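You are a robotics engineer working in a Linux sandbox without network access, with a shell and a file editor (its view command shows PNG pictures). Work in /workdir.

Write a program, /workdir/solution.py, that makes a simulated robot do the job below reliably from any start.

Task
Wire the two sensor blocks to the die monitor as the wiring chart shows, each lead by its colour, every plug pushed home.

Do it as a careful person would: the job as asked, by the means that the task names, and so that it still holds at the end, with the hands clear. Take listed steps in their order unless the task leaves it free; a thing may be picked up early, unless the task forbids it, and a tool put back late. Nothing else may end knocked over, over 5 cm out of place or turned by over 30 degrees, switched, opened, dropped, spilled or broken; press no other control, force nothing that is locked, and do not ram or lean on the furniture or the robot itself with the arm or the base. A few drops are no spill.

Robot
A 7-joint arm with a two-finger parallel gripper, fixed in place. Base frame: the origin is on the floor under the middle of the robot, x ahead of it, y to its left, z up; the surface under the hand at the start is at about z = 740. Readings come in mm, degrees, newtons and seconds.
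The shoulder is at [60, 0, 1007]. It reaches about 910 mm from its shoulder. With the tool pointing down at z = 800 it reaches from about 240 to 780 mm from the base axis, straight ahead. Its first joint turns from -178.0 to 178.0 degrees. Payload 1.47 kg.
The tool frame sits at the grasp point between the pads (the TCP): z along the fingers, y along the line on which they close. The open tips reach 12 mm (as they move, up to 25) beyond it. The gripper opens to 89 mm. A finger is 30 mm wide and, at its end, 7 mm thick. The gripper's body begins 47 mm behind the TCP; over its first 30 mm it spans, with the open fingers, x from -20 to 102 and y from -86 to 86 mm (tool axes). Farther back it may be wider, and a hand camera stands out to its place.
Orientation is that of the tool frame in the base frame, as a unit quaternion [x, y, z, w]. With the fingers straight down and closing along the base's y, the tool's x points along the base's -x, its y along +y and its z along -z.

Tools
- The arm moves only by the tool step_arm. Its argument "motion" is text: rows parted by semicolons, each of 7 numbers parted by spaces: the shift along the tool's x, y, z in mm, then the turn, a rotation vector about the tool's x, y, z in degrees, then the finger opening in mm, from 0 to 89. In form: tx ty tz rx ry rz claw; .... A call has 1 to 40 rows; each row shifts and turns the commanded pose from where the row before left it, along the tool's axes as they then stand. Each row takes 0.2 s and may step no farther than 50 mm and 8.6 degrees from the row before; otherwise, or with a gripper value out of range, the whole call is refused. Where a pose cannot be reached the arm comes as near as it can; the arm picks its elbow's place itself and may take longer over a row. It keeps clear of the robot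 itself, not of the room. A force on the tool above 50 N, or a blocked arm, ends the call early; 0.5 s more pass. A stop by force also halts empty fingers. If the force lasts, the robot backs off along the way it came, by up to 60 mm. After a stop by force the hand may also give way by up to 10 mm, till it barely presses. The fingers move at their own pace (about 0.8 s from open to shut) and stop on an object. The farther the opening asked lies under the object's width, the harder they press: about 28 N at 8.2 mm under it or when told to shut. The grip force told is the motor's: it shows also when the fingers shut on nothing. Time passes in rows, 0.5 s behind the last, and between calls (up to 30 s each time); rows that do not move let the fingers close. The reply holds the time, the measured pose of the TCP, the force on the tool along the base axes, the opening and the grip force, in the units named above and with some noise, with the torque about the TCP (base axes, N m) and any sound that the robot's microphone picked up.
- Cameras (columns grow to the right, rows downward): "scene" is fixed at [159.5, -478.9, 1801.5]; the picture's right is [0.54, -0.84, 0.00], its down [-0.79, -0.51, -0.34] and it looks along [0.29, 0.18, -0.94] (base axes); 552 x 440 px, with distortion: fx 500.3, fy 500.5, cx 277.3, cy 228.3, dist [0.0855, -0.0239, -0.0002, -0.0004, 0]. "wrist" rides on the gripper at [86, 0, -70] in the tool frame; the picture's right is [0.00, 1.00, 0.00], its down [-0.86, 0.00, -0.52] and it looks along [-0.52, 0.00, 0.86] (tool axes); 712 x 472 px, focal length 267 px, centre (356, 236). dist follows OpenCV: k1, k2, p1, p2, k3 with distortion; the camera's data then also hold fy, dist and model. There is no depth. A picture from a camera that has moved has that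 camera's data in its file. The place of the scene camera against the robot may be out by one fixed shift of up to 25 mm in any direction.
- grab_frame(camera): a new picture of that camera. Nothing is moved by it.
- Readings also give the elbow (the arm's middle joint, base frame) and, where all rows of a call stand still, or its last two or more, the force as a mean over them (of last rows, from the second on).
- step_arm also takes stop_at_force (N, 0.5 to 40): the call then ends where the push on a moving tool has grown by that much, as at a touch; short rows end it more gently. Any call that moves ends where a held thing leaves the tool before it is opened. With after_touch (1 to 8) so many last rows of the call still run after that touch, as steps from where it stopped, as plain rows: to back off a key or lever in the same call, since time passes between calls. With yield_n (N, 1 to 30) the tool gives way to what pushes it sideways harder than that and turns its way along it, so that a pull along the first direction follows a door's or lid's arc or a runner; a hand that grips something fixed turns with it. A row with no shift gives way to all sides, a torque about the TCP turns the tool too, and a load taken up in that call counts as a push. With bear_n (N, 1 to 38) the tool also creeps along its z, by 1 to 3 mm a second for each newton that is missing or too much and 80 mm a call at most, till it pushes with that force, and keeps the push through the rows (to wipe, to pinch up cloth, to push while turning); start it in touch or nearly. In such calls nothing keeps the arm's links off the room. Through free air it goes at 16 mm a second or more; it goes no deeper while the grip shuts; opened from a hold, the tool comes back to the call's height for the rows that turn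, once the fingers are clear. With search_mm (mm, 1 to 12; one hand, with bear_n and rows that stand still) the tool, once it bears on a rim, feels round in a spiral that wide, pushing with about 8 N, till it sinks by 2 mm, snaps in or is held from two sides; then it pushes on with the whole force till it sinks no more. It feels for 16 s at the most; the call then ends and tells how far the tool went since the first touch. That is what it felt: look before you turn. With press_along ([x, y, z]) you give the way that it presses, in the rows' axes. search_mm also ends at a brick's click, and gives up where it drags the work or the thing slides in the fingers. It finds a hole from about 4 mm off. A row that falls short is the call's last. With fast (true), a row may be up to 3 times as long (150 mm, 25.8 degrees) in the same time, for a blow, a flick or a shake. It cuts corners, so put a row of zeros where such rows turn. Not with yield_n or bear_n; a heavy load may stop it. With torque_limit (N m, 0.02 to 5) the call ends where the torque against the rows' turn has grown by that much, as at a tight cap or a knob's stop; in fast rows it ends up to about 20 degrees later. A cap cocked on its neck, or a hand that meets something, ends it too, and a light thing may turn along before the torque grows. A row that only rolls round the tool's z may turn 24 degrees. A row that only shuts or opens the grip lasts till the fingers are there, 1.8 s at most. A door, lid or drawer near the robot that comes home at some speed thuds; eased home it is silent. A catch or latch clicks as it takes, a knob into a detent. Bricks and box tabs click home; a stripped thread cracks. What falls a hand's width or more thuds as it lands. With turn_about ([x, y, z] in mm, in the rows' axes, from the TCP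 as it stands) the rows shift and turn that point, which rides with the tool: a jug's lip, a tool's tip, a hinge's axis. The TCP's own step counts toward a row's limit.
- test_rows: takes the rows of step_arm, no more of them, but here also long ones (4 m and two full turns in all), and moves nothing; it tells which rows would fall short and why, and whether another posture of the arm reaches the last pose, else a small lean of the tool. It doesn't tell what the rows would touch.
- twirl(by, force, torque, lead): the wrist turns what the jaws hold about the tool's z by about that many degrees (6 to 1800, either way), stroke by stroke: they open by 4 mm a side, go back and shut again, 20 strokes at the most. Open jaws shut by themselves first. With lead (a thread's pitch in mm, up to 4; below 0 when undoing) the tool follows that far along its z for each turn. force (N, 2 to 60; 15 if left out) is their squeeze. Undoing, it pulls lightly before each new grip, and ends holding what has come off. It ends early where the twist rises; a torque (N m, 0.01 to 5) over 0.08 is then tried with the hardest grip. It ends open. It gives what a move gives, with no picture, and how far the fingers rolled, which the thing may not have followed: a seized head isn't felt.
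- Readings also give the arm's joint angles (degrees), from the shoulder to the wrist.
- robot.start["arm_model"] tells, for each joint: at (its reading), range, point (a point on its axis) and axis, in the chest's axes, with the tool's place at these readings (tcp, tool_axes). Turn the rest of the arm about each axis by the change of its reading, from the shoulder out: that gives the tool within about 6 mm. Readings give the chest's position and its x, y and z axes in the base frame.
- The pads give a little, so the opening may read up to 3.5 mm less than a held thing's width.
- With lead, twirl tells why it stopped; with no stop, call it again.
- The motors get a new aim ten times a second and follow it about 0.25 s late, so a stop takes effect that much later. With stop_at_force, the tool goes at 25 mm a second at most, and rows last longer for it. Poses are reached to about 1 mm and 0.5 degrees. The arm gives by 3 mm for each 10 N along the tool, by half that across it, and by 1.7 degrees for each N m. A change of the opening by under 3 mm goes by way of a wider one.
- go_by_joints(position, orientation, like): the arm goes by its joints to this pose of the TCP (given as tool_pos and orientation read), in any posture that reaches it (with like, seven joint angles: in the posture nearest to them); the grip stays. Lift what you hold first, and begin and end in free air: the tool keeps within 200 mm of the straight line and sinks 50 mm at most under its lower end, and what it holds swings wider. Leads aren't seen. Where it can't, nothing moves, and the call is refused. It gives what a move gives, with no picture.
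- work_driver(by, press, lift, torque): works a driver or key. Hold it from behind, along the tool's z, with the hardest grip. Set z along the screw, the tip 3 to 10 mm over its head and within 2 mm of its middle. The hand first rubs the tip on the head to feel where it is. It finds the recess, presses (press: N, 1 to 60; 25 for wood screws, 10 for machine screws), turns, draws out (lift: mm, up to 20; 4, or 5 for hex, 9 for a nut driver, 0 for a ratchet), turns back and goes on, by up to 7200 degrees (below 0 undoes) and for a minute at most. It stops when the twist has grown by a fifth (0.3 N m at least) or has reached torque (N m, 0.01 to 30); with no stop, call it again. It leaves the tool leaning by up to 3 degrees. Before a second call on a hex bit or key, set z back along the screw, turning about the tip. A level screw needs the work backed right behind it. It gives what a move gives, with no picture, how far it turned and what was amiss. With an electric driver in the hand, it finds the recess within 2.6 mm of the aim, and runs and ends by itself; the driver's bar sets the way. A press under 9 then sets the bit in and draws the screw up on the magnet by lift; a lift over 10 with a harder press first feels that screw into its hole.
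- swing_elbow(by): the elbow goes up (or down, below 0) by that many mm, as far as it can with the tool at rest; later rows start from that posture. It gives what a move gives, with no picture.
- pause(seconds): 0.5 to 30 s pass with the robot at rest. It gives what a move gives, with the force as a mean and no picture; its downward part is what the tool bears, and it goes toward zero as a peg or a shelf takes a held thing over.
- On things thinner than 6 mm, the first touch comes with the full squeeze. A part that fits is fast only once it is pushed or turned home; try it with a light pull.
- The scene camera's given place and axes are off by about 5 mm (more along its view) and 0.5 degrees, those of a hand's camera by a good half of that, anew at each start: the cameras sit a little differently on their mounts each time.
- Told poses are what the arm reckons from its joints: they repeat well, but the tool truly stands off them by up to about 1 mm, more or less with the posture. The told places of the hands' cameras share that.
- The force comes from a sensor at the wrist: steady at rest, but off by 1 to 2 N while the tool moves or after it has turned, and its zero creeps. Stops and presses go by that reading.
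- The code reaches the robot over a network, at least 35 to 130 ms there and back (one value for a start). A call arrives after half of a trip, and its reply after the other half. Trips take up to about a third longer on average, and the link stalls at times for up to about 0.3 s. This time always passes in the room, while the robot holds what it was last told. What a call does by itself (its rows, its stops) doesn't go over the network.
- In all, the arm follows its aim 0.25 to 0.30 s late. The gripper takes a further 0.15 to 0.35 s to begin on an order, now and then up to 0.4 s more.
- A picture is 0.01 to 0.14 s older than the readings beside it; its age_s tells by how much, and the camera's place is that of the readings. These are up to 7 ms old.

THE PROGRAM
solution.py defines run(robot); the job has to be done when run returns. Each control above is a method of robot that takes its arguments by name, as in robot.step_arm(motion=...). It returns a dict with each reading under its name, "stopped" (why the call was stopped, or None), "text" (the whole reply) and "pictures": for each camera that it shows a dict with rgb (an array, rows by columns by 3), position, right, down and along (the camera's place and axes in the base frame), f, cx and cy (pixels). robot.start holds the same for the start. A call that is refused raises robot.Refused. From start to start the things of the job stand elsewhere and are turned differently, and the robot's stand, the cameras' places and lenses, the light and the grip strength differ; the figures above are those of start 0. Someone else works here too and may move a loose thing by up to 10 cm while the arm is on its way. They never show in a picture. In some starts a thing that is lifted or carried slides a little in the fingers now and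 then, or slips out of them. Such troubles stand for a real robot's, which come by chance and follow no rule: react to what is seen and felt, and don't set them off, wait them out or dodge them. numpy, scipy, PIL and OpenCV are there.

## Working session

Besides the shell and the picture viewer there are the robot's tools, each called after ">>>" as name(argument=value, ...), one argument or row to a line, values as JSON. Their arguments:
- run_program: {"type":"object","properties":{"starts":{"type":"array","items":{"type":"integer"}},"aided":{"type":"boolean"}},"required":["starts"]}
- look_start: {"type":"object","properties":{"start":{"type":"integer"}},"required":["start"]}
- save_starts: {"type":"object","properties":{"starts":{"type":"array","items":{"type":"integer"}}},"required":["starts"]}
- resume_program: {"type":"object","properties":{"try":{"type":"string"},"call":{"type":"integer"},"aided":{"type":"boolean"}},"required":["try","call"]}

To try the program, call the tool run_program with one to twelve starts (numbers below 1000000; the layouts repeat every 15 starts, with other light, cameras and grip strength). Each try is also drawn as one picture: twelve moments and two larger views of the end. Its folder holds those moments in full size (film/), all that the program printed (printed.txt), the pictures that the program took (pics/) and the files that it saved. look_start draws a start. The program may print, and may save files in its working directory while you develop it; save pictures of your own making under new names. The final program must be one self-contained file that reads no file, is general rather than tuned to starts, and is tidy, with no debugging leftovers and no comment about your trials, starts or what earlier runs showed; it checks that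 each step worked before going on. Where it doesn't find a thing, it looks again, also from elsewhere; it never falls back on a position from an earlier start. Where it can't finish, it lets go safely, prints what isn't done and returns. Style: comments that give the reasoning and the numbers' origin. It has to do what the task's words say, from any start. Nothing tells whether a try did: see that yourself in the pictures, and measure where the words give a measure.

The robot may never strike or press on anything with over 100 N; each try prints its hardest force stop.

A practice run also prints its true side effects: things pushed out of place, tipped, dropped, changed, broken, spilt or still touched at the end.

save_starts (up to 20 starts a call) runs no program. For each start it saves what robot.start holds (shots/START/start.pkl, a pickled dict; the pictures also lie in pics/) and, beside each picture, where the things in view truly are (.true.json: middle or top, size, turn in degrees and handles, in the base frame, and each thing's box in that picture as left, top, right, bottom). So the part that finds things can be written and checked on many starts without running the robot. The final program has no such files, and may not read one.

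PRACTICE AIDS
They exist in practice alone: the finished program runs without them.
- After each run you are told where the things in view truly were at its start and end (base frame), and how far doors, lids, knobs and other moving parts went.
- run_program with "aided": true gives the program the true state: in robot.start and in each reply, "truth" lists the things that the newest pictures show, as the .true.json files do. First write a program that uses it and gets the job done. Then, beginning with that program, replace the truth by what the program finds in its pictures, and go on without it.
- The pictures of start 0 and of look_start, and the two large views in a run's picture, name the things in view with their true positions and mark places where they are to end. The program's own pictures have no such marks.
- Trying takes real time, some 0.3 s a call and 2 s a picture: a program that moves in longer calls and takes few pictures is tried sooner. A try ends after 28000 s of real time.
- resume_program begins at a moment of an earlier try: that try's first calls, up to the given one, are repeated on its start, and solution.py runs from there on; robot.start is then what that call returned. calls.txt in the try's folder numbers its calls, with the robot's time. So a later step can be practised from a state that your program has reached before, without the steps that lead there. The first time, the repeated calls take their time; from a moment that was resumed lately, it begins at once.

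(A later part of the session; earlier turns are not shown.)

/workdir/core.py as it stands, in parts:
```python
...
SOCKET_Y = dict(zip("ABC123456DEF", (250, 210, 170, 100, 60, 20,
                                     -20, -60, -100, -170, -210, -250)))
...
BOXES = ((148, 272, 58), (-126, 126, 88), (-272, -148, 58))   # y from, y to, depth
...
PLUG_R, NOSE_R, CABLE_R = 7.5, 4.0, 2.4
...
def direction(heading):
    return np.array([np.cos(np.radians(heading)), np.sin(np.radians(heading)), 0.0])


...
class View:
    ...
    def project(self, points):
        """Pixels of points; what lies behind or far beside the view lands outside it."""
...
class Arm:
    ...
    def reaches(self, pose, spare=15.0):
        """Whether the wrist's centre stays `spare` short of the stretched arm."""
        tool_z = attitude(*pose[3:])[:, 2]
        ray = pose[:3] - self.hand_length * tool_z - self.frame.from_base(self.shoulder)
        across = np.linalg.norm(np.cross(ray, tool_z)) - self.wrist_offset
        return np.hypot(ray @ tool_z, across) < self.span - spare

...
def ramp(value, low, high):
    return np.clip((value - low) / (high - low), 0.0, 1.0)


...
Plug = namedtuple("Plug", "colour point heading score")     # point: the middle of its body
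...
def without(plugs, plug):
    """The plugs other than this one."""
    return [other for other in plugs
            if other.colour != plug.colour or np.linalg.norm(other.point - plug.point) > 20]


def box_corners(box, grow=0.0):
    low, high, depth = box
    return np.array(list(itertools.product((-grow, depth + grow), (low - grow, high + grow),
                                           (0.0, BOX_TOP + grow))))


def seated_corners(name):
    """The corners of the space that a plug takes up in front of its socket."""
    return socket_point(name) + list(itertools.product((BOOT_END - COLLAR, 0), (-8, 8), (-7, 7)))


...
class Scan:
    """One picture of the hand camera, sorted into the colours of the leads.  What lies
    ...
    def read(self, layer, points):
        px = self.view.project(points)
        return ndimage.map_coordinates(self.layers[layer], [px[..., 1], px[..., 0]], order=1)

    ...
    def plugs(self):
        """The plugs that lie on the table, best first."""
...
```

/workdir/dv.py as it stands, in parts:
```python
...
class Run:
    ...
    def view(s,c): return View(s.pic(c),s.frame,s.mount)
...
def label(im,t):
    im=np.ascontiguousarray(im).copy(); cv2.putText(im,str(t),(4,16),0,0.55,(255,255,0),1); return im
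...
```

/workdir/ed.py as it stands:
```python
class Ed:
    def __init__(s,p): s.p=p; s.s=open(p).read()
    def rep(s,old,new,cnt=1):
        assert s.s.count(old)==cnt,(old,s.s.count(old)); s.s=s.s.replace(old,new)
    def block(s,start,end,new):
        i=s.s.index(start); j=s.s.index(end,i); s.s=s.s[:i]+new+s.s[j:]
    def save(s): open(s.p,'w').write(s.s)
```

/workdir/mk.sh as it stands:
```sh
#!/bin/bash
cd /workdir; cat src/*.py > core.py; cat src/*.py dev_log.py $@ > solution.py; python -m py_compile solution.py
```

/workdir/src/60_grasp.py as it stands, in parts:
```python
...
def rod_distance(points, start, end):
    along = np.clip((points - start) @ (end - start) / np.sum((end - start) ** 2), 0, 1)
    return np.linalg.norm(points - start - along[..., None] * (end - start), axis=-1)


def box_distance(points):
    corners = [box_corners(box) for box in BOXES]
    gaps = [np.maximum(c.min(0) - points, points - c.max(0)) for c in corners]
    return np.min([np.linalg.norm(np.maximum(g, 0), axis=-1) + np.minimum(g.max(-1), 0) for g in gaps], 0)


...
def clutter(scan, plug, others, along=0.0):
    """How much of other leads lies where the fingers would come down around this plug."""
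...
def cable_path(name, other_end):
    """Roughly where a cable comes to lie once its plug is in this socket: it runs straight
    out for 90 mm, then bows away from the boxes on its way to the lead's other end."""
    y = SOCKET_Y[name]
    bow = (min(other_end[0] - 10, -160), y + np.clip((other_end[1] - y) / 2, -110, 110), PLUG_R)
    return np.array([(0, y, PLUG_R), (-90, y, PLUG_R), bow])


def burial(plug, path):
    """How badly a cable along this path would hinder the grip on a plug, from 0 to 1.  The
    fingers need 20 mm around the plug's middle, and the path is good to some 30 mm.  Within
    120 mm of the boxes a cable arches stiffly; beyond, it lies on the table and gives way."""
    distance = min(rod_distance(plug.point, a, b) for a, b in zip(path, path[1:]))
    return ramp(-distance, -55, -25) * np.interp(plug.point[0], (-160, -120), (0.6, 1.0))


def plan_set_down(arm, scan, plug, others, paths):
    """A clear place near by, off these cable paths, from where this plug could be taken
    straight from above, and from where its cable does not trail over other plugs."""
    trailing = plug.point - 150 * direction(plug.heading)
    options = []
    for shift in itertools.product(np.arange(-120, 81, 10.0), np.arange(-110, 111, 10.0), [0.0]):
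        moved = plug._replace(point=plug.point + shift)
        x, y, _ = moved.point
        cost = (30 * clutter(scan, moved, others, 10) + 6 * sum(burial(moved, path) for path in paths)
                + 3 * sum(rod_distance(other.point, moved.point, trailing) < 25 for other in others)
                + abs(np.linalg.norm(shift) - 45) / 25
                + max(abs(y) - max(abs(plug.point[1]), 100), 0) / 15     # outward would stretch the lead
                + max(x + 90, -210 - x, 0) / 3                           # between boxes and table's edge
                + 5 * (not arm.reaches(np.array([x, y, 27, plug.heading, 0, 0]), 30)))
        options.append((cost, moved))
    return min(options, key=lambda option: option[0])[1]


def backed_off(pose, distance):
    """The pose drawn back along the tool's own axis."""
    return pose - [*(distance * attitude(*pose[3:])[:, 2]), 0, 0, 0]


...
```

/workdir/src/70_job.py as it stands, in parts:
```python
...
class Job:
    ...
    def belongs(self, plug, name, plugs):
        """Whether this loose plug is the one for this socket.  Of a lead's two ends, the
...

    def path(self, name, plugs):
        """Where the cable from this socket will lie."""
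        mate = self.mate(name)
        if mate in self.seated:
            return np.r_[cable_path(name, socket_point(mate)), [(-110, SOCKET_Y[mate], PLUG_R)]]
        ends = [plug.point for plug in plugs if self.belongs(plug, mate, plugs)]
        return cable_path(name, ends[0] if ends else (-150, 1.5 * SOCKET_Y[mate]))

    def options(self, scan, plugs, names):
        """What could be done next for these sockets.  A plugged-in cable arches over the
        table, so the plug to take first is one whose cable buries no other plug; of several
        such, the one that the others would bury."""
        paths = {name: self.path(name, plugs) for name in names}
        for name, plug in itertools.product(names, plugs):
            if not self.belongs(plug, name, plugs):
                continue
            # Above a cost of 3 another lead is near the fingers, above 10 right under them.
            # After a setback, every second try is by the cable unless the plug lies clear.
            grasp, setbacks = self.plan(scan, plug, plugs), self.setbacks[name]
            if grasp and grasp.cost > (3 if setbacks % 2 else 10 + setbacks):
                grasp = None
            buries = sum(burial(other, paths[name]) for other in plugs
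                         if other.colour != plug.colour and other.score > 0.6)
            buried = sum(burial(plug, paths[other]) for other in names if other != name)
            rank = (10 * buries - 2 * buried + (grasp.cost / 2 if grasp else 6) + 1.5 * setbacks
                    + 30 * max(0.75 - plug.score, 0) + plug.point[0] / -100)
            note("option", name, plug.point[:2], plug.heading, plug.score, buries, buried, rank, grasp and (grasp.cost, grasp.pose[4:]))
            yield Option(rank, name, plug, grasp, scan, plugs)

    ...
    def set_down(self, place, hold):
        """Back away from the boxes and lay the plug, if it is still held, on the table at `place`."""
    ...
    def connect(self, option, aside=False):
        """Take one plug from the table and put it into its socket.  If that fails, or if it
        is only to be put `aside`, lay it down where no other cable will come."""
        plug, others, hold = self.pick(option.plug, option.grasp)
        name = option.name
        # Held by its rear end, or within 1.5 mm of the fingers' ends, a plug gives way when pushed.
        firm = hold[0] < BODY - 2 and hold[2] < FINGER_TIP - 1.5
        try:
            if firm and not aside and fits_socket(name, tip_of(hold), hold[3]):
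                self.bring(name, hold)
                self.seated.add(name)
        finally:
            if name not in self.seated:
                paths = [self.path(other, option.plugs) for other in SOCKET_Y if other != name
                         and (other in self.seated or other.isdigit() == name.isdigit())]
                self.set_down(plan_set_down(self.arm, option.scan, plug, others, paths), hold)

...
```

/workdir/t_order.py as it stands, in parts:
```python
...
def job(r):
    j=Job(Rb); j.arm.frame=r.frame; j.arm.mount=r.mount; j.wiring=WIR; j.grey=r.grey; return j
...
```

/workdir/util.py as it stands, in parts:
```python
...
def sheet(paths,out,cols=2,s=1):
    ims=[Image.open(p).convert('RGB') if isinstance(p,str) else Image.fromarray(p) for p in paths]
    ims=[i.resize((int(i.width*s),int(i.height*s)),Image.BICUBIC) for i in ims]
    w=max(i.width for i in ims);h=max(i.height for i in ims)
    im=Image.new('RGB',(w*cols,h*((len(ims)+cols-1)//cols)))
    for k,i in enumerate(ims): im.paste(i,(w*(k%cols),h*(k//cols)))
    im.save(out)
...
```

View /workdir/v/s.png

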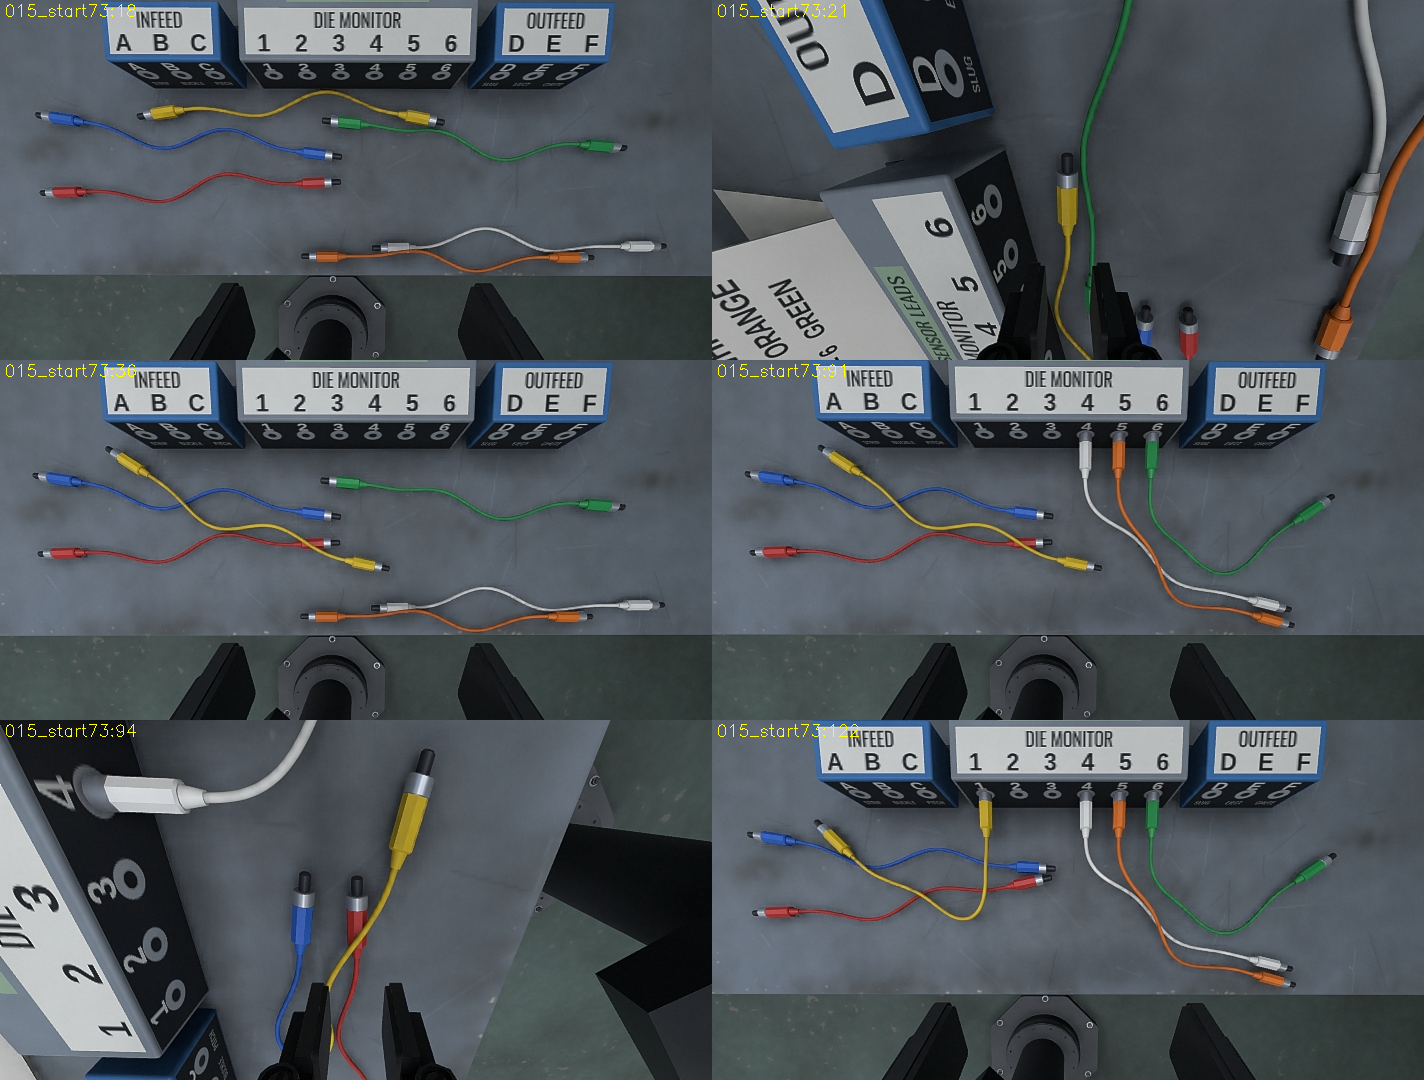

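```bash
cd /workdir && cat dv.py && cat t_order2.py | head -50 && python - <<'E'
from ed import Ed
e=Ed('src/60_grasp.py')
e.block('def plan_set_down','def backed_off','''def plan_set_down(arm, scan, plug, other_end, others, paths):
    """A clear place near by, off these cable paths, from where this plug could be taken
    straight from above.  Its own cable should not trail over other plugs: that leaves it
    straight backward for some 70 mm before it heads for the lead's other end."""
    strangers = [other for other in others if other.colour != plug.colour]
    options = []
    for shift in itertools.product(np.arange(-150, 81, 10.0), np.arange(-110, 111, 10.0), [0.0]):
        moved = plug._replace(point=plug.point + shift)
        x, y, _ = moved.point
        trail = (moved.point, moved.point - 70 * direction(plug.heading), other_end)
        cost = (30 * clutter(scan, moved, others, 10) + 6 * sum(burial(moved, path) for path in paths)
                + 4 * sum(ramp(-path_distance(other.point, trail), -40, -20) for other in strangers)
                + abs(np.linalg.norm(shift) - 45) / 25
                + max(abs(y) - max(abs(plug.point[1]), 100), 0) / 15     # outward would stretch the lead
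                + max(x + 90, -210 - x, 0) / 3                           # between boxes and table's edge
                + 5 * (not arm.reaches(np.array([x, y, 27, plug.heading, 0, 0]), 30)))
        options.append((cost, moved))
    return min(options, key=lambda option: option[0])[1]


''')
e.rep('''def box_distance(points):''','''def path_distance(point, path):
    return min(rod_distance(point, a, b) for a, b in zip(path, path[1:]))


def box_distance(points):''')
e.rep('''    distance = min(rod_distance(plug.point, a, b) for a, b in zip(path, path[1:]))
    return ramp(-distance, -55, -25) * np.interp(plug.point[0], (-160, -120), (0.6, 1.0))''',
'''    nearness = ramp(-path_distance(plug.point, path), -55, -25)
    return nearness * np.interp(plug.point[0], (-160, -120), (0.6, 1.0))''')
e.save()
e=Ed('src/70_job.py')
e.block('    def path(self','    def options(','''    def other_end(self, name, plugs):
        """Where the cable of this socket's plug comes from: the lead's other plug, or the
        foot of the arch in front of it if that is plugged in."""
        mate = self.mate(name)
        if mate in self.seated:
            return np.array([-110, SOCKET_Y[mate], PLUG_R])
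        ends = [plug.point for plug in plugs if self.belongs(plug, mate, plugs)]
        return ends[0] if ends else np.array([-150, 1.5 * SOCKET_Y[mate], PLUG_R])

    def path(self, name, plugs):
        """Where the cable from this socket will lie."""
        end = self.other_end(name, plugs)
        path = cable_path(name, end)
        return np.r_[path, [end]] if self.mate(name) in self.seated else path

''')
e.rep('''                self.set_down(plan_set_down(self.arm, option.scan, plug, others, paths), hold)''',
'''                end = self.other_end(name, option.plugs)
                self.set_down(plan_set_down(self.arm, option.scan, plug, end, others, paths), hold)''')
e.save()
E
./mk.sh
```

```text
import pickle,glob,sys
from core import *
import util
from PIL import Image
class Run:
    def __init__(s,name):
        s.dir=f'/workdir/runs/{name}'; d=pickle.load(open(s.dir+'/log.pkl','rb'))
        s.log=d['log']; s.frame=Frame(*d['frame']); s.mount=d['mount']; s.grey=d['grey']
        files=[f for f in sorted(glob.glob(s.dir+'/pics/*.png'),key=lambda f:int(f.split('/')[-1].split('_')[0])) if not f.split('/')[-1].startswith('000')]
        calls=[i+1 for i,l in enumerate(s.log) if l[0]=='grab_frame']
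        s.files=dict(zip(calls,files))
    def pic(s,c):
        c=min(k for k in s.files if k>=c); return util.loadpic(s.files[c])
    def view(s,c): return View(s.pic(c),s.frame,s.mount)
    def reply(s,c):
        return next(l[2] for l in s.log[:c][::-1] if 'tool_pos' in l[2])
    def tool(s,c):
        r=s.reply(c); return s.frame.from_base(r['tool_pos']), s.frame.axes.T@Rotation.from_quat(r['orientation']).as_matrix()
    def plugs(s,c):
        out=[]
        for o in s.log[c-1][2].get('truth') or []:
            if o['name'].endswith('plug'):
                h=o['yaw']+90-s.frame.heading; out.append((o['name'].split()[0],s.frame.from_base(o['centre']),wrap(h),o['tilt']))
        return out
def crop(rgb,box=(296,205,416,375),k=4):
    im=Image.fromarray(rgb).crop(box); return np.array(im.resize((im.width*k,im.height*k),Image.BICUBIC))
def label(im,t):
    im=np.ascontiguousarray(im).copy(); cv2.putText(im,str(t),(4,16),0,0.55,(255,255,0),1); return im
if __name__=='__main__':
    r=Run(sys.argv[1]); mode=sys.argv[2]; cs=[int(a) for a in sys.argv[3:]]
    if mode=='c': util.sheet([label(crop(r.pic(c)['rgb'],k=3),c) for c in cs],'v/s.png',cols=min(5,len(cs)))
    else: util.sheet([label(r.pic(c)['rgb'],c) for c in cs],'v/s.png',cols=min(2,len(cs)))
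# simulate the order on the first overview, with plugs only removed / moved
from t_order import *
import glob,os
seen=set(); ims=[]
for d in sorted(glob.glob('runs/01[13]_start*')):
    n=os.path.basename(d); L=int(n.split('start')[1])%15
    if L in seen: continue
    seen.add(L); r=Run(n); j=job(r); v=r.view(17)
    sc=Scan(v,r.grey,[box_corners(b,1.) for b in BOXES]); pl=sc.plugs(); out=[]; im=v.rgb.copy()
    for step in range(12):
        names=[x for x in '123456' if x not in j.seated]
        if not names: break
        op=sorted(j.options(sc,pl,names),key=lambda o:o.rank)
        if not op: out.append('none'); break
        b=op[0]
        if not b.grasp: out.append('tug'+b.name); j.seated.add(b.name); pl=without(pl,b.plug); continue
        path=j.path(b.name,pl)
        w=[o for o in op if o.name!=b.name and o.grasp and burial(o.plug,path)>0.7 and j.setbacks[o.name]<2]
        if w:
            o=w[0]; paths=[j.path(x,pl) for x in SOCKET_Y if x!=o.name and (x in j.seated or x.isdigit())]
            t=time.time(); m=plan_set_down(j.arm,sc,o.plug,without(pl,o.plug),paths); pl=without(pl,o.plug)+[m]; j.setbacks[o.name]+=1
            out.append(f'aside{o.name}{m.point[:2].round()}({time.time()-t:.1f}s)'); cv2.arrowedLine(im,*[tuple(v.project(p).round().astype(int).tolist()) for p in (o.plug.point,m.point)],(255,0,255),1)
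        else:
            out.append(f'{b.name}({sum(burial(x,path) for x in pl if x.colour!=b.plug.colour and x.score>.6):.1f})'); j.seated.add(b.name); pl=without(pl,b.plug)
    print(L,' '.join(out)); ims.append(label(im[40:290,60:652],f'{L}: '+' '.join(o.split('(')[0].split('[')[0] for o in out)))
util.sheet(ims,'v/s.png',cols=3)
```

```bash
cd /workdir && cat t_order.py | head -30 && cat > t_set.py <<'E'
from t_order import *
import glob,os,re
ims=[]
for d in sorted(glob.glob('runs/01[45]_start*')):
    n=os.path.basename(d); lines=open(d+'/notes.txt').read().split('\n'); r=None; seated=set(); cur=None
    for l in lines:
        m=re.match(r'\s*(\d+) == (plug|aside) (\w) (\w+)',l)
        if m: cur=(int(m[1]),m[3],m[4])
        if ' pushed ' in l and 'snap' in l and cur: seated.add(cur[1])
        m=re.match(r'\s*(\d+) close \((\w+) \[(\S+) (\S+) \S+\] (\S+)',l)
        if m: close=Plug(m[2],np.array([float(m[3]),float(m[4]),7.5]),float(m[5]),1)
        m=re.match(r'\s*(\d+) set down \[(\S+) (\S+)',l)
        if m:
            r=r or Run(n); j=job(r); j.seated=set(seated); v=r.view(cur[0])
            sc=Scan(v,r.grey,[box_corners(b,1.) for b in BOXES]+[seated_corners(x) for x in seated]); pl=sc.plugs(); name=cur[1]
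            paths=[j.path(o,pl) for o in SOCKET_Y if o!=name and (o in seated or o.isdigit()==name.isdigit())]
            end=j.other_end(name,pl); t=time.time()
            new=plan_set_down(j.arm,sc,close,end,without(pl,close),paths); old=np.array([float(m[2]),float(m[3]),7.5])
            print(n,cur,old[:2],new.point[:2].round(),round(time.time()-t,1))
            im=v.rgb.copy(); P=lambda p:tuple(v.project(p).round().astype(int).tolist())
            cv2.circle(im,P(old),5,(0,255,255),1); cv2.arrowedLine(im,P(close.point),P(new.point),(255,0,255),1)
            tr=[new.point+35*direction(close.heading),new.point-70*direction(close.heading),end]
            for a,b in zip(tr,tr[1:]): cv2.line(im,P(a),P(b),(255,255,255),1)
            ims.append(label(im[40:290,120:592],f'{n[4:]}:{cur[0]} {name}'))
util.sheet(ims[:18],'v/s.png',cols=3)
E
python t_set.py
```

```text
import sys,re,pickle,time
import core
from dv import *
NOTES=[]
core.note=lambda *a: NOTES.append(a)
WIR=dict(zip("ABC123456DEF","yellow blue red yellow red blue white orange green white green orange".split()))
class Rb: 
    start=pickle.load(open('shots/0/start.pkl','rb'))
def job(r):
    j=Job(Rb); j.arm.frame=r.frame; j.arm.mount=r.mount; j.wiring=WIR; j.grey=r.grey; return j
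def draw(v,im,path,col):
    px=v.project(path).round().astype(np.int32); cv2.polylines(im,[px],False,col,1)
COL=dict(red=(255,0,0),blue=(0,120,255),green=(0,255,0),yellow=(255,255,0),white=(255,255,255),orange=(255,140,0))
if __name__=='__main__':
  ims=[]
  for a in sys.argv[1:]:
    n,c,seated,names=a.split(':'); r=Run(n); j=job(r); j.seated=set(seated); v=r.view(int(c))
    sc=Scan(v,r.grey,[box_corners(b,1.) for b in BOXES]+[seated_corners(s) for s in seated]); pl=sc.plugs()
    names=[x for x in names if x not in seated]
    NOTES.clear(); t=time.time(); op=sorted(j.options(sc,pl,names),key=lambda o:o.rank)
    print(a,round(time.time()-t,1))
    for x in sorted(NOTES,key=lambda x:x[7]): print('   ',x[1],x[2].round(),round(x[4],2),'buries',round(x[5],2),'buried',round(x[6],2),'rank',round(x[7],1),x[8] and round(x[8][0],1))
    im=v.rgb.copy()
    for nm in names: draw(v,im,j.path(nm,pl),COL[WIR[nm]])
    ims.append(label(im[:300],a))
  util.sheet(ims,'v/s.png',cols=2)
014_start35 (37, '5', 'orange') [-148.9     0.57] [-139.    1.] 1.0
014_start35 (217, 'E', 'green') [ -89.2 -352.9] [ -99. -353.] 0.9
014_start40 (90, '2', 'red') [-157.    15.7] [-157.   16.] 0.9
014_start40 (145, 'B', 'blue') [-106.9  300.5] [-127.  290.] 1.0
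014_start41 (36, '5', 'orange') [-159.9  -23.6] [-160.  -14.] 0.9
014_start41 (108, '2', 'red') [-175.3   26. ] [-155.    6.] 0.9
014_start41 (234, 'E', 'green') [ -92.4 -307.3] [ -92. -307.] 0.8
014_start43 (18, '1', 'yellow') [-149.5    -0.22] [-180.   -0.] 1.0
014_start43 (92, '2', 'red') [-184.1   58.6] [-184.   59.] 1.0
014_start44 (37, '5', 'orange') [-172.3  -33.6] [-162.  -14.] 1.0
014_start44 (92, '2', 'red') [-161.5   26. ] [-152.   16.] 1.0
014_start44 (110, '3', 'blue') [-127.4   18.4] [-127.   18.] 1.0
014_start45 (73, '3', 'blue') [-128.4   18.9] [-128.   19.] 1.1
014_start45 (280, 'F', 'orange') [-209.7 -221.2] [-210. -221.] 1.0
014_start47 (18, '4', 'white') [-187.6  -69.5] [-198.  -80.] 1.3
014_start47 (54, '3', 'blue') [-130.3   17.8] [-130.   18.] 1.1
014_start47 (237, 'E', 'green') [-179.6 -308.9] [-180. -309.] 1.0
014_start48 (73, '5', 'orange') [-88.8 -94.5] [-89. -94.] 1.0
014_start49 (147, 'A', 'yellow') [-122.2  317.2] [-122.  317.] 1.0
015_start39 (36, '2', 'red') [-146.9   15.4] [-87. 175.] 1.2
015_start54 (36, '2', 'red') [-146.8   15.6] [-87. 176.] 1.1
015_start58 (18, '1', 'yellow') [-158.2  -10.3] [-178.   10.] 1.2
015_start58 (91, '2', 'red') [-183.9   57.1] [-184.   57.] 1.0
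015_start58 (211, 'A', 'yellow') [-164.2  231.5] [-174.  232.] 1.1
015_start58 (283, 'D', 'white') [-166.  -256.4] [-166. -256.] 1.0
015_start59 (73, '2', 'red') [-161.5   26.1] [-152.   16.] 1.0
015_start59 (91, '3', 'blue') [-127.5   18.7] [-128.   19.] 1.0
015_start60 (74, '3', 'blue') [-128.4   18.4] [-128.   18.] 1.0
015_start60 (230, 'E', 'green') [-114.9 -301.4] [-175. -341.] 0.9
015_start73 (18, '1', 'yellow') [-148.2    -9.95] [-178.   10.] 1.3
015_start73 (274, 'C', 'red') [-206.9  260. ] [-107.  310.] 1.0
```

View /workdir/v/s.png

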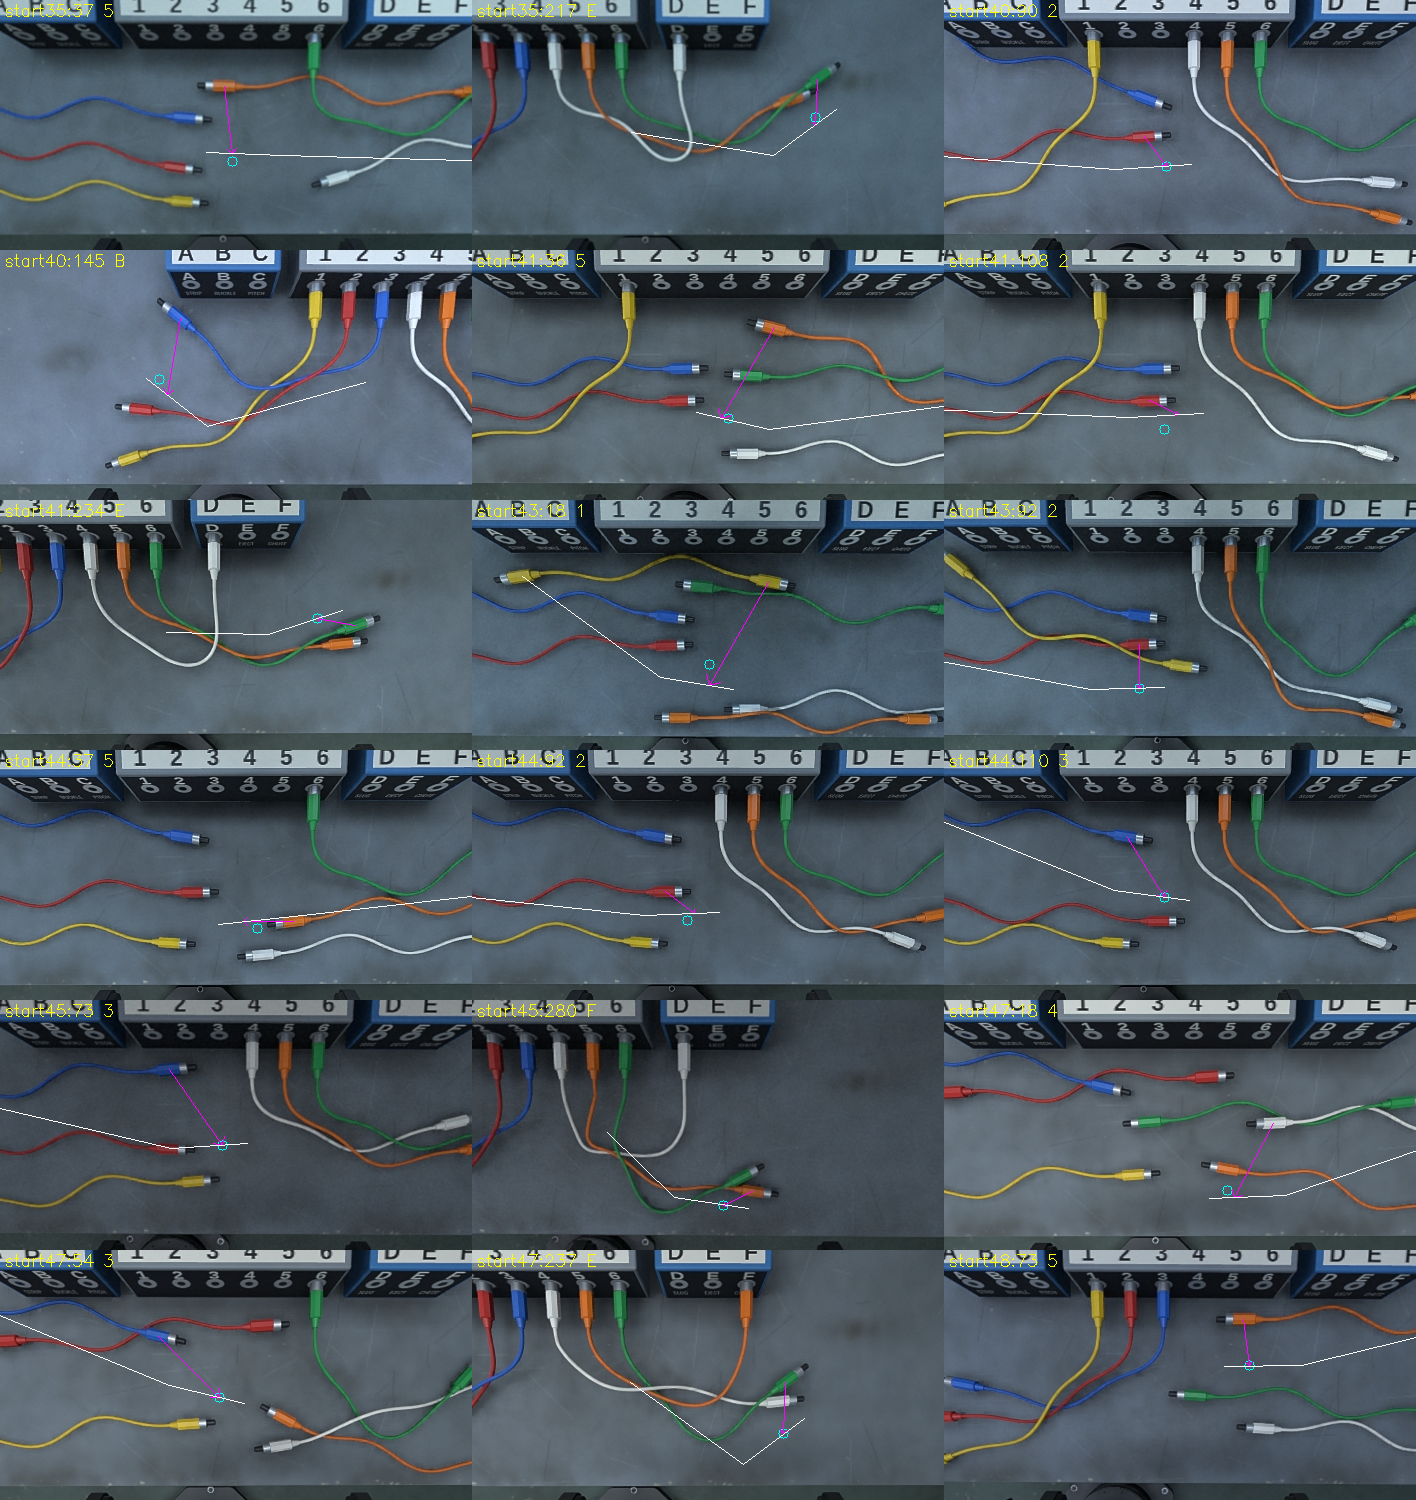

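```bash
cd /workdir && sed -i 's/+ 4 \* sum(ramp(-path_distance/+ 6 * sum(ramp(-path_distance/' src/60_grasp.py && ./mk.sh && sed -i 's/ims\[:18\]/ims[12:13]+ims[18:]/' t_set.py && python t_set.py | awk '{printf "%s | ", $0} NR%2==0{print ""}' | sed 's/  */ /g'
```

```text
014_start35 (37, '5', 'orange') [-148.9 0.57] [-139. 1.] 1.0 | 014_start35 (217, 'E', 'green') [ -89.2 -352.9] [ -99. -353.] 0.9 | 
014_start40 (90, '2', 'red') [-157. 15.7] [-157. 16.] 1.0 | 014_start40 (145, 'B', 'blue') [-106.9 300.5] [-127. 290.] 1.0 | 
014_start41 (36, '5', 'orange') [-159.9 -23.6] [-160. -14.] 1.2 | 014_start41 (108, '2', 'red') [-175.3 26. ] [-155. 6.] 1.0 | 
014_start41 (234, 'E', 'green') [ -92.4 -307.3] [ -92. -307.] 0.9 | 014_start43 (18, '1', 'yellow') [-149.5 -0.22] [-180. -0.] 1.2 | 
014_start43 (92, '2', 'red') [-184.1 58.6] [-184. 59.] 1.1 | 014_start44 (37, '5', 'orange') [-172.3 -33.6] [-162. -14.] 1.2 | 
014_start44 (92, '2', 'red') [-161.5 26. ] [-152. 6.] 1.0 | 014_start44 (110, '3', 'blue') [-127.4 18.4] [-117. 28.] 1.0 | 
014_start45 (73, '3', 'blue') [-128.4 18.9] [-88. 169.] 1.1 | 014_start45 (280, 'F', 'orange') [-209.7 -221.2] [-210. -221.] 0.8 | 
014_start47 (18, '4', 'white') [-187.6 -69.5] [-198. -80.] 1.1 | 014_start47 (54, '3', 'blue') [-130.3 17.8] [-130. 18.] 1.1 | 
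014_start47 (237, 'E', 'green') [-179.6 -308.9] [-180. -309.] 0.9 | 014_start48 (73, '5', 'orange') [-88.8 -94.5] [-89. -94.] 1.0 | 
014_start49 (147, 'A', 'yellow') [-122.2 317.2] [-122. 317.] 1.0 | 015_start39 (36, '2', 'red') [-146.9 15.4] [-87. 175.] 1.1 | 
015_start54 (36, '2', 'red') [-146.8 15.6] [-87. 176.] 1.1 | 015_start58 (18, '1', 'yellow') [-158.2 -10.3] [-178. 10.] 1.1 | 
015_start58 (91, '2', 'red') [-183.9 57.1] [-184. 57.] 1.0 | 015_start58 (211, 'A', 'yellow') [-164.2 231.5] [-184. 232.] 1.1 | 
015_start58 (283, 'D', 'white') [-166. -256.4] [-166. -256.] 1.0 | 015_start59 (73, '2', 'red') [-161.5 26.1] [-152. 16.] 1.1 | 
015_start59 (91, '3', 'blue') [-127.5 18.7] [-118. 29.] 1.1 | 015_start60 (74, '3', 'blue') [-128.4 18.4] [-88. 168.] 1.1 | 
015_start60 (230, 'E', 'green') [-114.9 -301.4] [-175. -341.] 1.0 | 015_start73 (18, '1', 'yellow') [-148.2 -9.95] [-178. 10.] 1.2 | 
015_start73 (274, 'C', 'red') [-206.9 260. ] [-107. 310.] 0.9 | 
```

View /workdir/v/s.png

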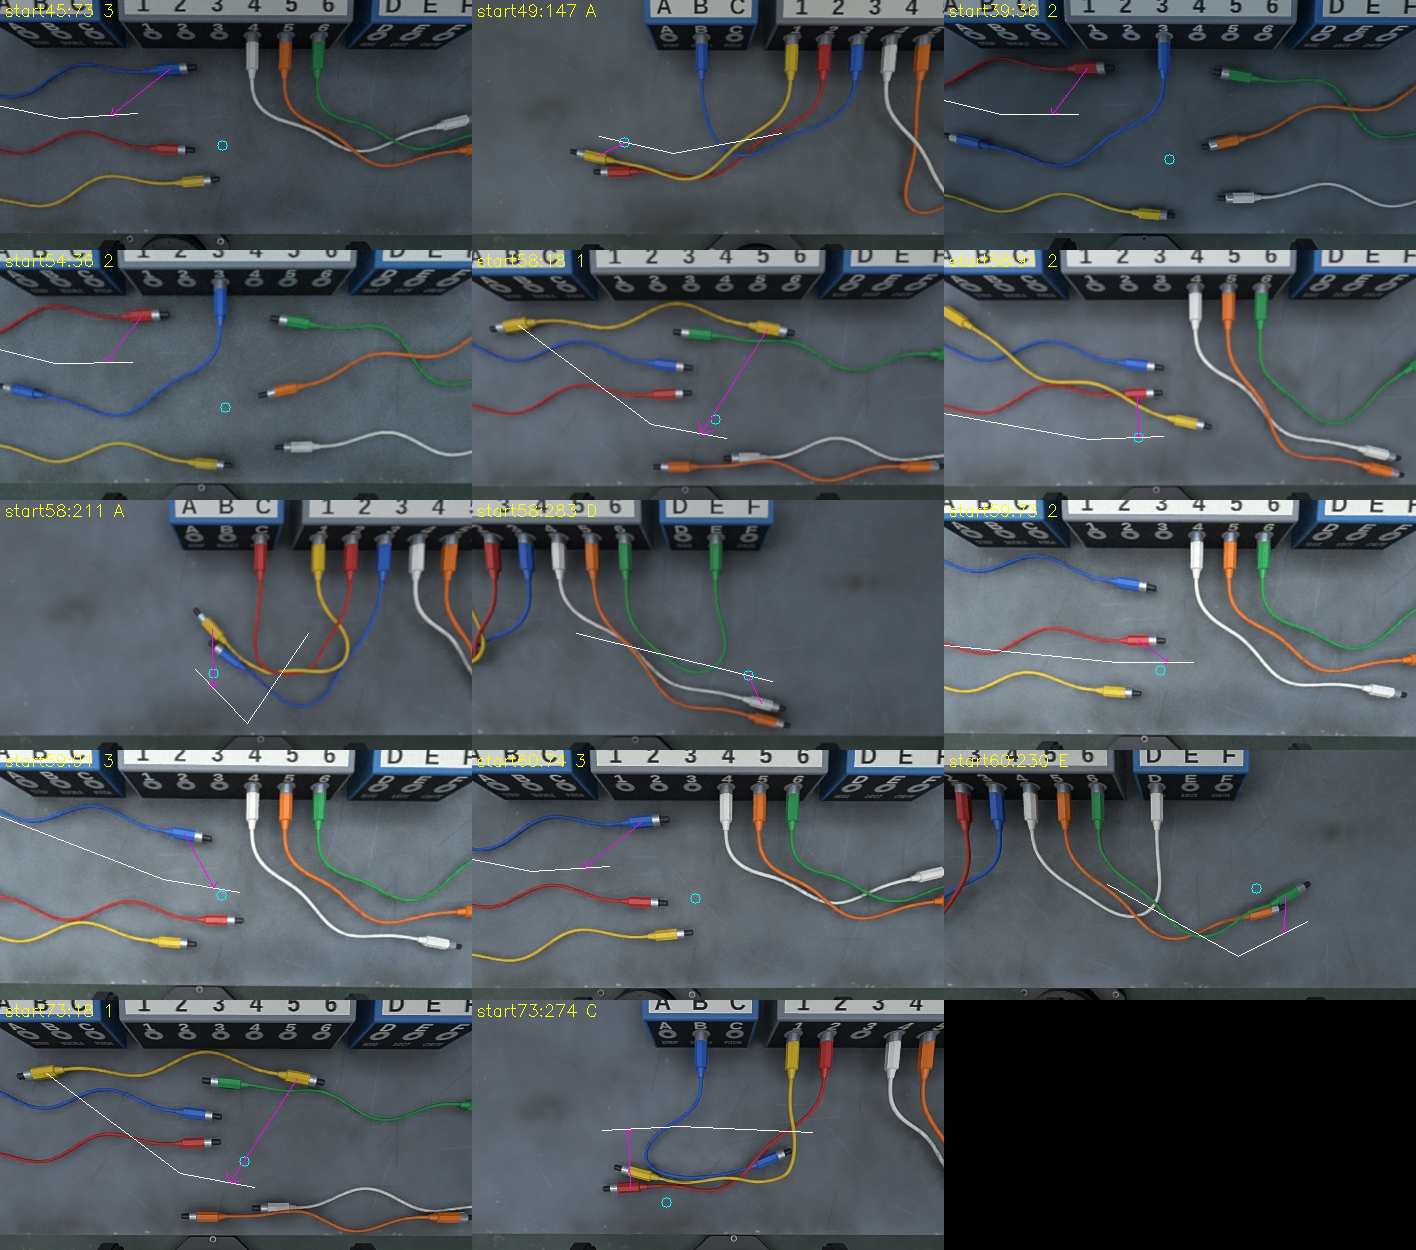

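```bash
cd /workdir && python - <<'E'
from ed import Ed
e=Ed('src/60_grasp.py')
e.rep('''                + max(abs(y) - max(abs(plug.point[1]), 100), 0) / 15     # outward would stretch the lead
''','''                + max(abs(y) - max(abs(plug.point[1]), 100), 0) / 15     # outward would stretch the lead
                + max(-direction(plug.heading) @ shift - 30, 0) / 15     # backward would buckle it
''')
e.save()
E
./mk.sh && python t_set.py | awk '{printf "%s | ", $0} NR%2==0{print ""}' | sed 's/  */ /g'
```

```text
014_start35 (37, '5', 'orange') [-148.9 0.57] [-139. 1.] 1.1 | 014_start35 (217, 'E', 'green') [ -89.2 -352.9] [ -89. -353.] 0.9 | 
014_start40 (90, '2', 'red') [-157. 15.7] [-157. 16.] 0.9 | 014_start40 (145, 'B', 'blue') [-106.9 300.5] [-107. 300.] 0.8 | 
014_start41 (36, '5', 'orange') [-159.9 -23.6] [-160. -14.] 0.9 | 014_start41 (108, '2', 'red') [-175.3 26. ] [-155. 6.] 0.8 | 
014_start41 (234, 'E', 'green') [ -92.4 -307.3] [-162. -357.] 0.7 | 014_start43 (18, '1', 'yellow') [-149.5 -0.22] [-180. -0.] 1.0 | 
014_start43 (92, '2', 'red') [-184.1 58.6] [-184. 59.] 0.9 | 014_start44 (37, '5', 'orange') [-172.3 -33.6] [-162. -14.] 1.0 | 
014_start44 (92, '2', 'red') [-161.5 26. ] [-152. 6.] 0.9 | 014_start44 (110, '3', 'blue') [-127.4 18.4] [-117. 28.] 0.9 | 
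014_start45 (73, '3', 'blue') [-128.4 18.9] [-88. 39.] 0.9 | 014_start45 (280, 'F', 'orange') [-209.7 -221.2] [-210. -221.] 0.8 | 
014_start47 (18, '4', 'white') [-187.6 -69.5] [-198. -80.] 1.0 | 014_start47 (54, '3', 'blue') [-130.3 17.8] [-130. 18.] 1.1 | 
014_start47 (237, 'E', 'green') [-179.6 -308.9] [-180. -309.] 0.9 | 014_start48 (73, '5', 'orange') [-88.8 -94.5] [-89. -94.] 1.0 | 
014_start49 (147, 'A', 'yellow') [-122.2 317.2] [-102. 337.] 1.0 | 015_start39 (36, '2', 'red') [-146.9 15.4] [-87. 155.] 1.1 | 
015_start54 (36, '2', 'red') [-146.8 15.6] [-147. 16.] 1.1 | 015_start58 (18, '1', 'yellow') [-158.2 -10.3] [-178. -0.] 1.1 | 
015_start58 (91, '2', 'red') [-183.9 57.1] [-184. 57.] 1.0 | 015_start58 (211, 'A', 'yellow') [-164.2 231.5] [-154. 252.] 0.9 | 
015_start58 (283, 'D', 'white') [-166. -256.4] [-166. -256.] 0.8 | 015_start59 (73, '2', 'red') [-161.5 26.1] [-152. 16.] 0.9 | 
015_start59 (91, '3', 'blue') [-127.5 18.7] [-118. 29.] 0.9 | 015_start60 (74, '3', 'blue') [-128.4 18.4] [-88. 38.] 0.9 | 
015_start60 (230, 'E', 'green') [-114.9 -301.4] [-175. -341.] 0.9 | 015_start73 (18, '1', 'yellow') [-148.2 -9.95] [-178. 0.] 1.0 | 
015_start73 (274, 'C', 'red') [-206.9 260. ] [-107. 310.] 0.9 | 
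```

```bash
cd /workdir && cat runs/01[1-5]_start*/printed.txt | sed 's/Socket .: //; s/[0-9]\+/N/g' | sort | uniq -c | sort -rn | head -20; python -m pyflakes --version 2>&1 | head -1; awk 'length>110{print FILENAME": "FNR": "length}' src/*.py
```

```text
     45 All twelve plugs are home, as the chart shows.
     25 no grip: the fingers stood N mm short and N mm apart.
     19 neither the plug nor its cable can be reached.
     15 the plug needs a better grip.
      3 the plug did not snap in.
      2 the plug slipped out of the fingers.
      2 the plug did not find the hole.
      2 openN [-N.  N.   N.] [ N.N -N.N -N.N] N.N None
      1 up [-N.  N.   N.] [ N.N -N.N -N.N] N.N stopped in row N: the force on the tool changed by as much as was asked; the commanded pose now lies on the row's line, as far along as the tool got
      1 the plug is not seen straight in the fingers.
      1 stopped in row N: the force on the tool changed by as much as was asked; the commanded pose now lies on the row's line, as far along as the tool got.
      1 start [-N.  N.   N.] [ N.  -N.N -N.N] N.N None
      1 Not done: no plug is home in socket N, D
python3.13: No module named pyflakes
src/55_held.py: 21: 113
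src/55_held.py: 55: 122
src/70_job.py: 46: 111
src/70_job.py: 141: 136
src/70_job.py: 233: 125
```

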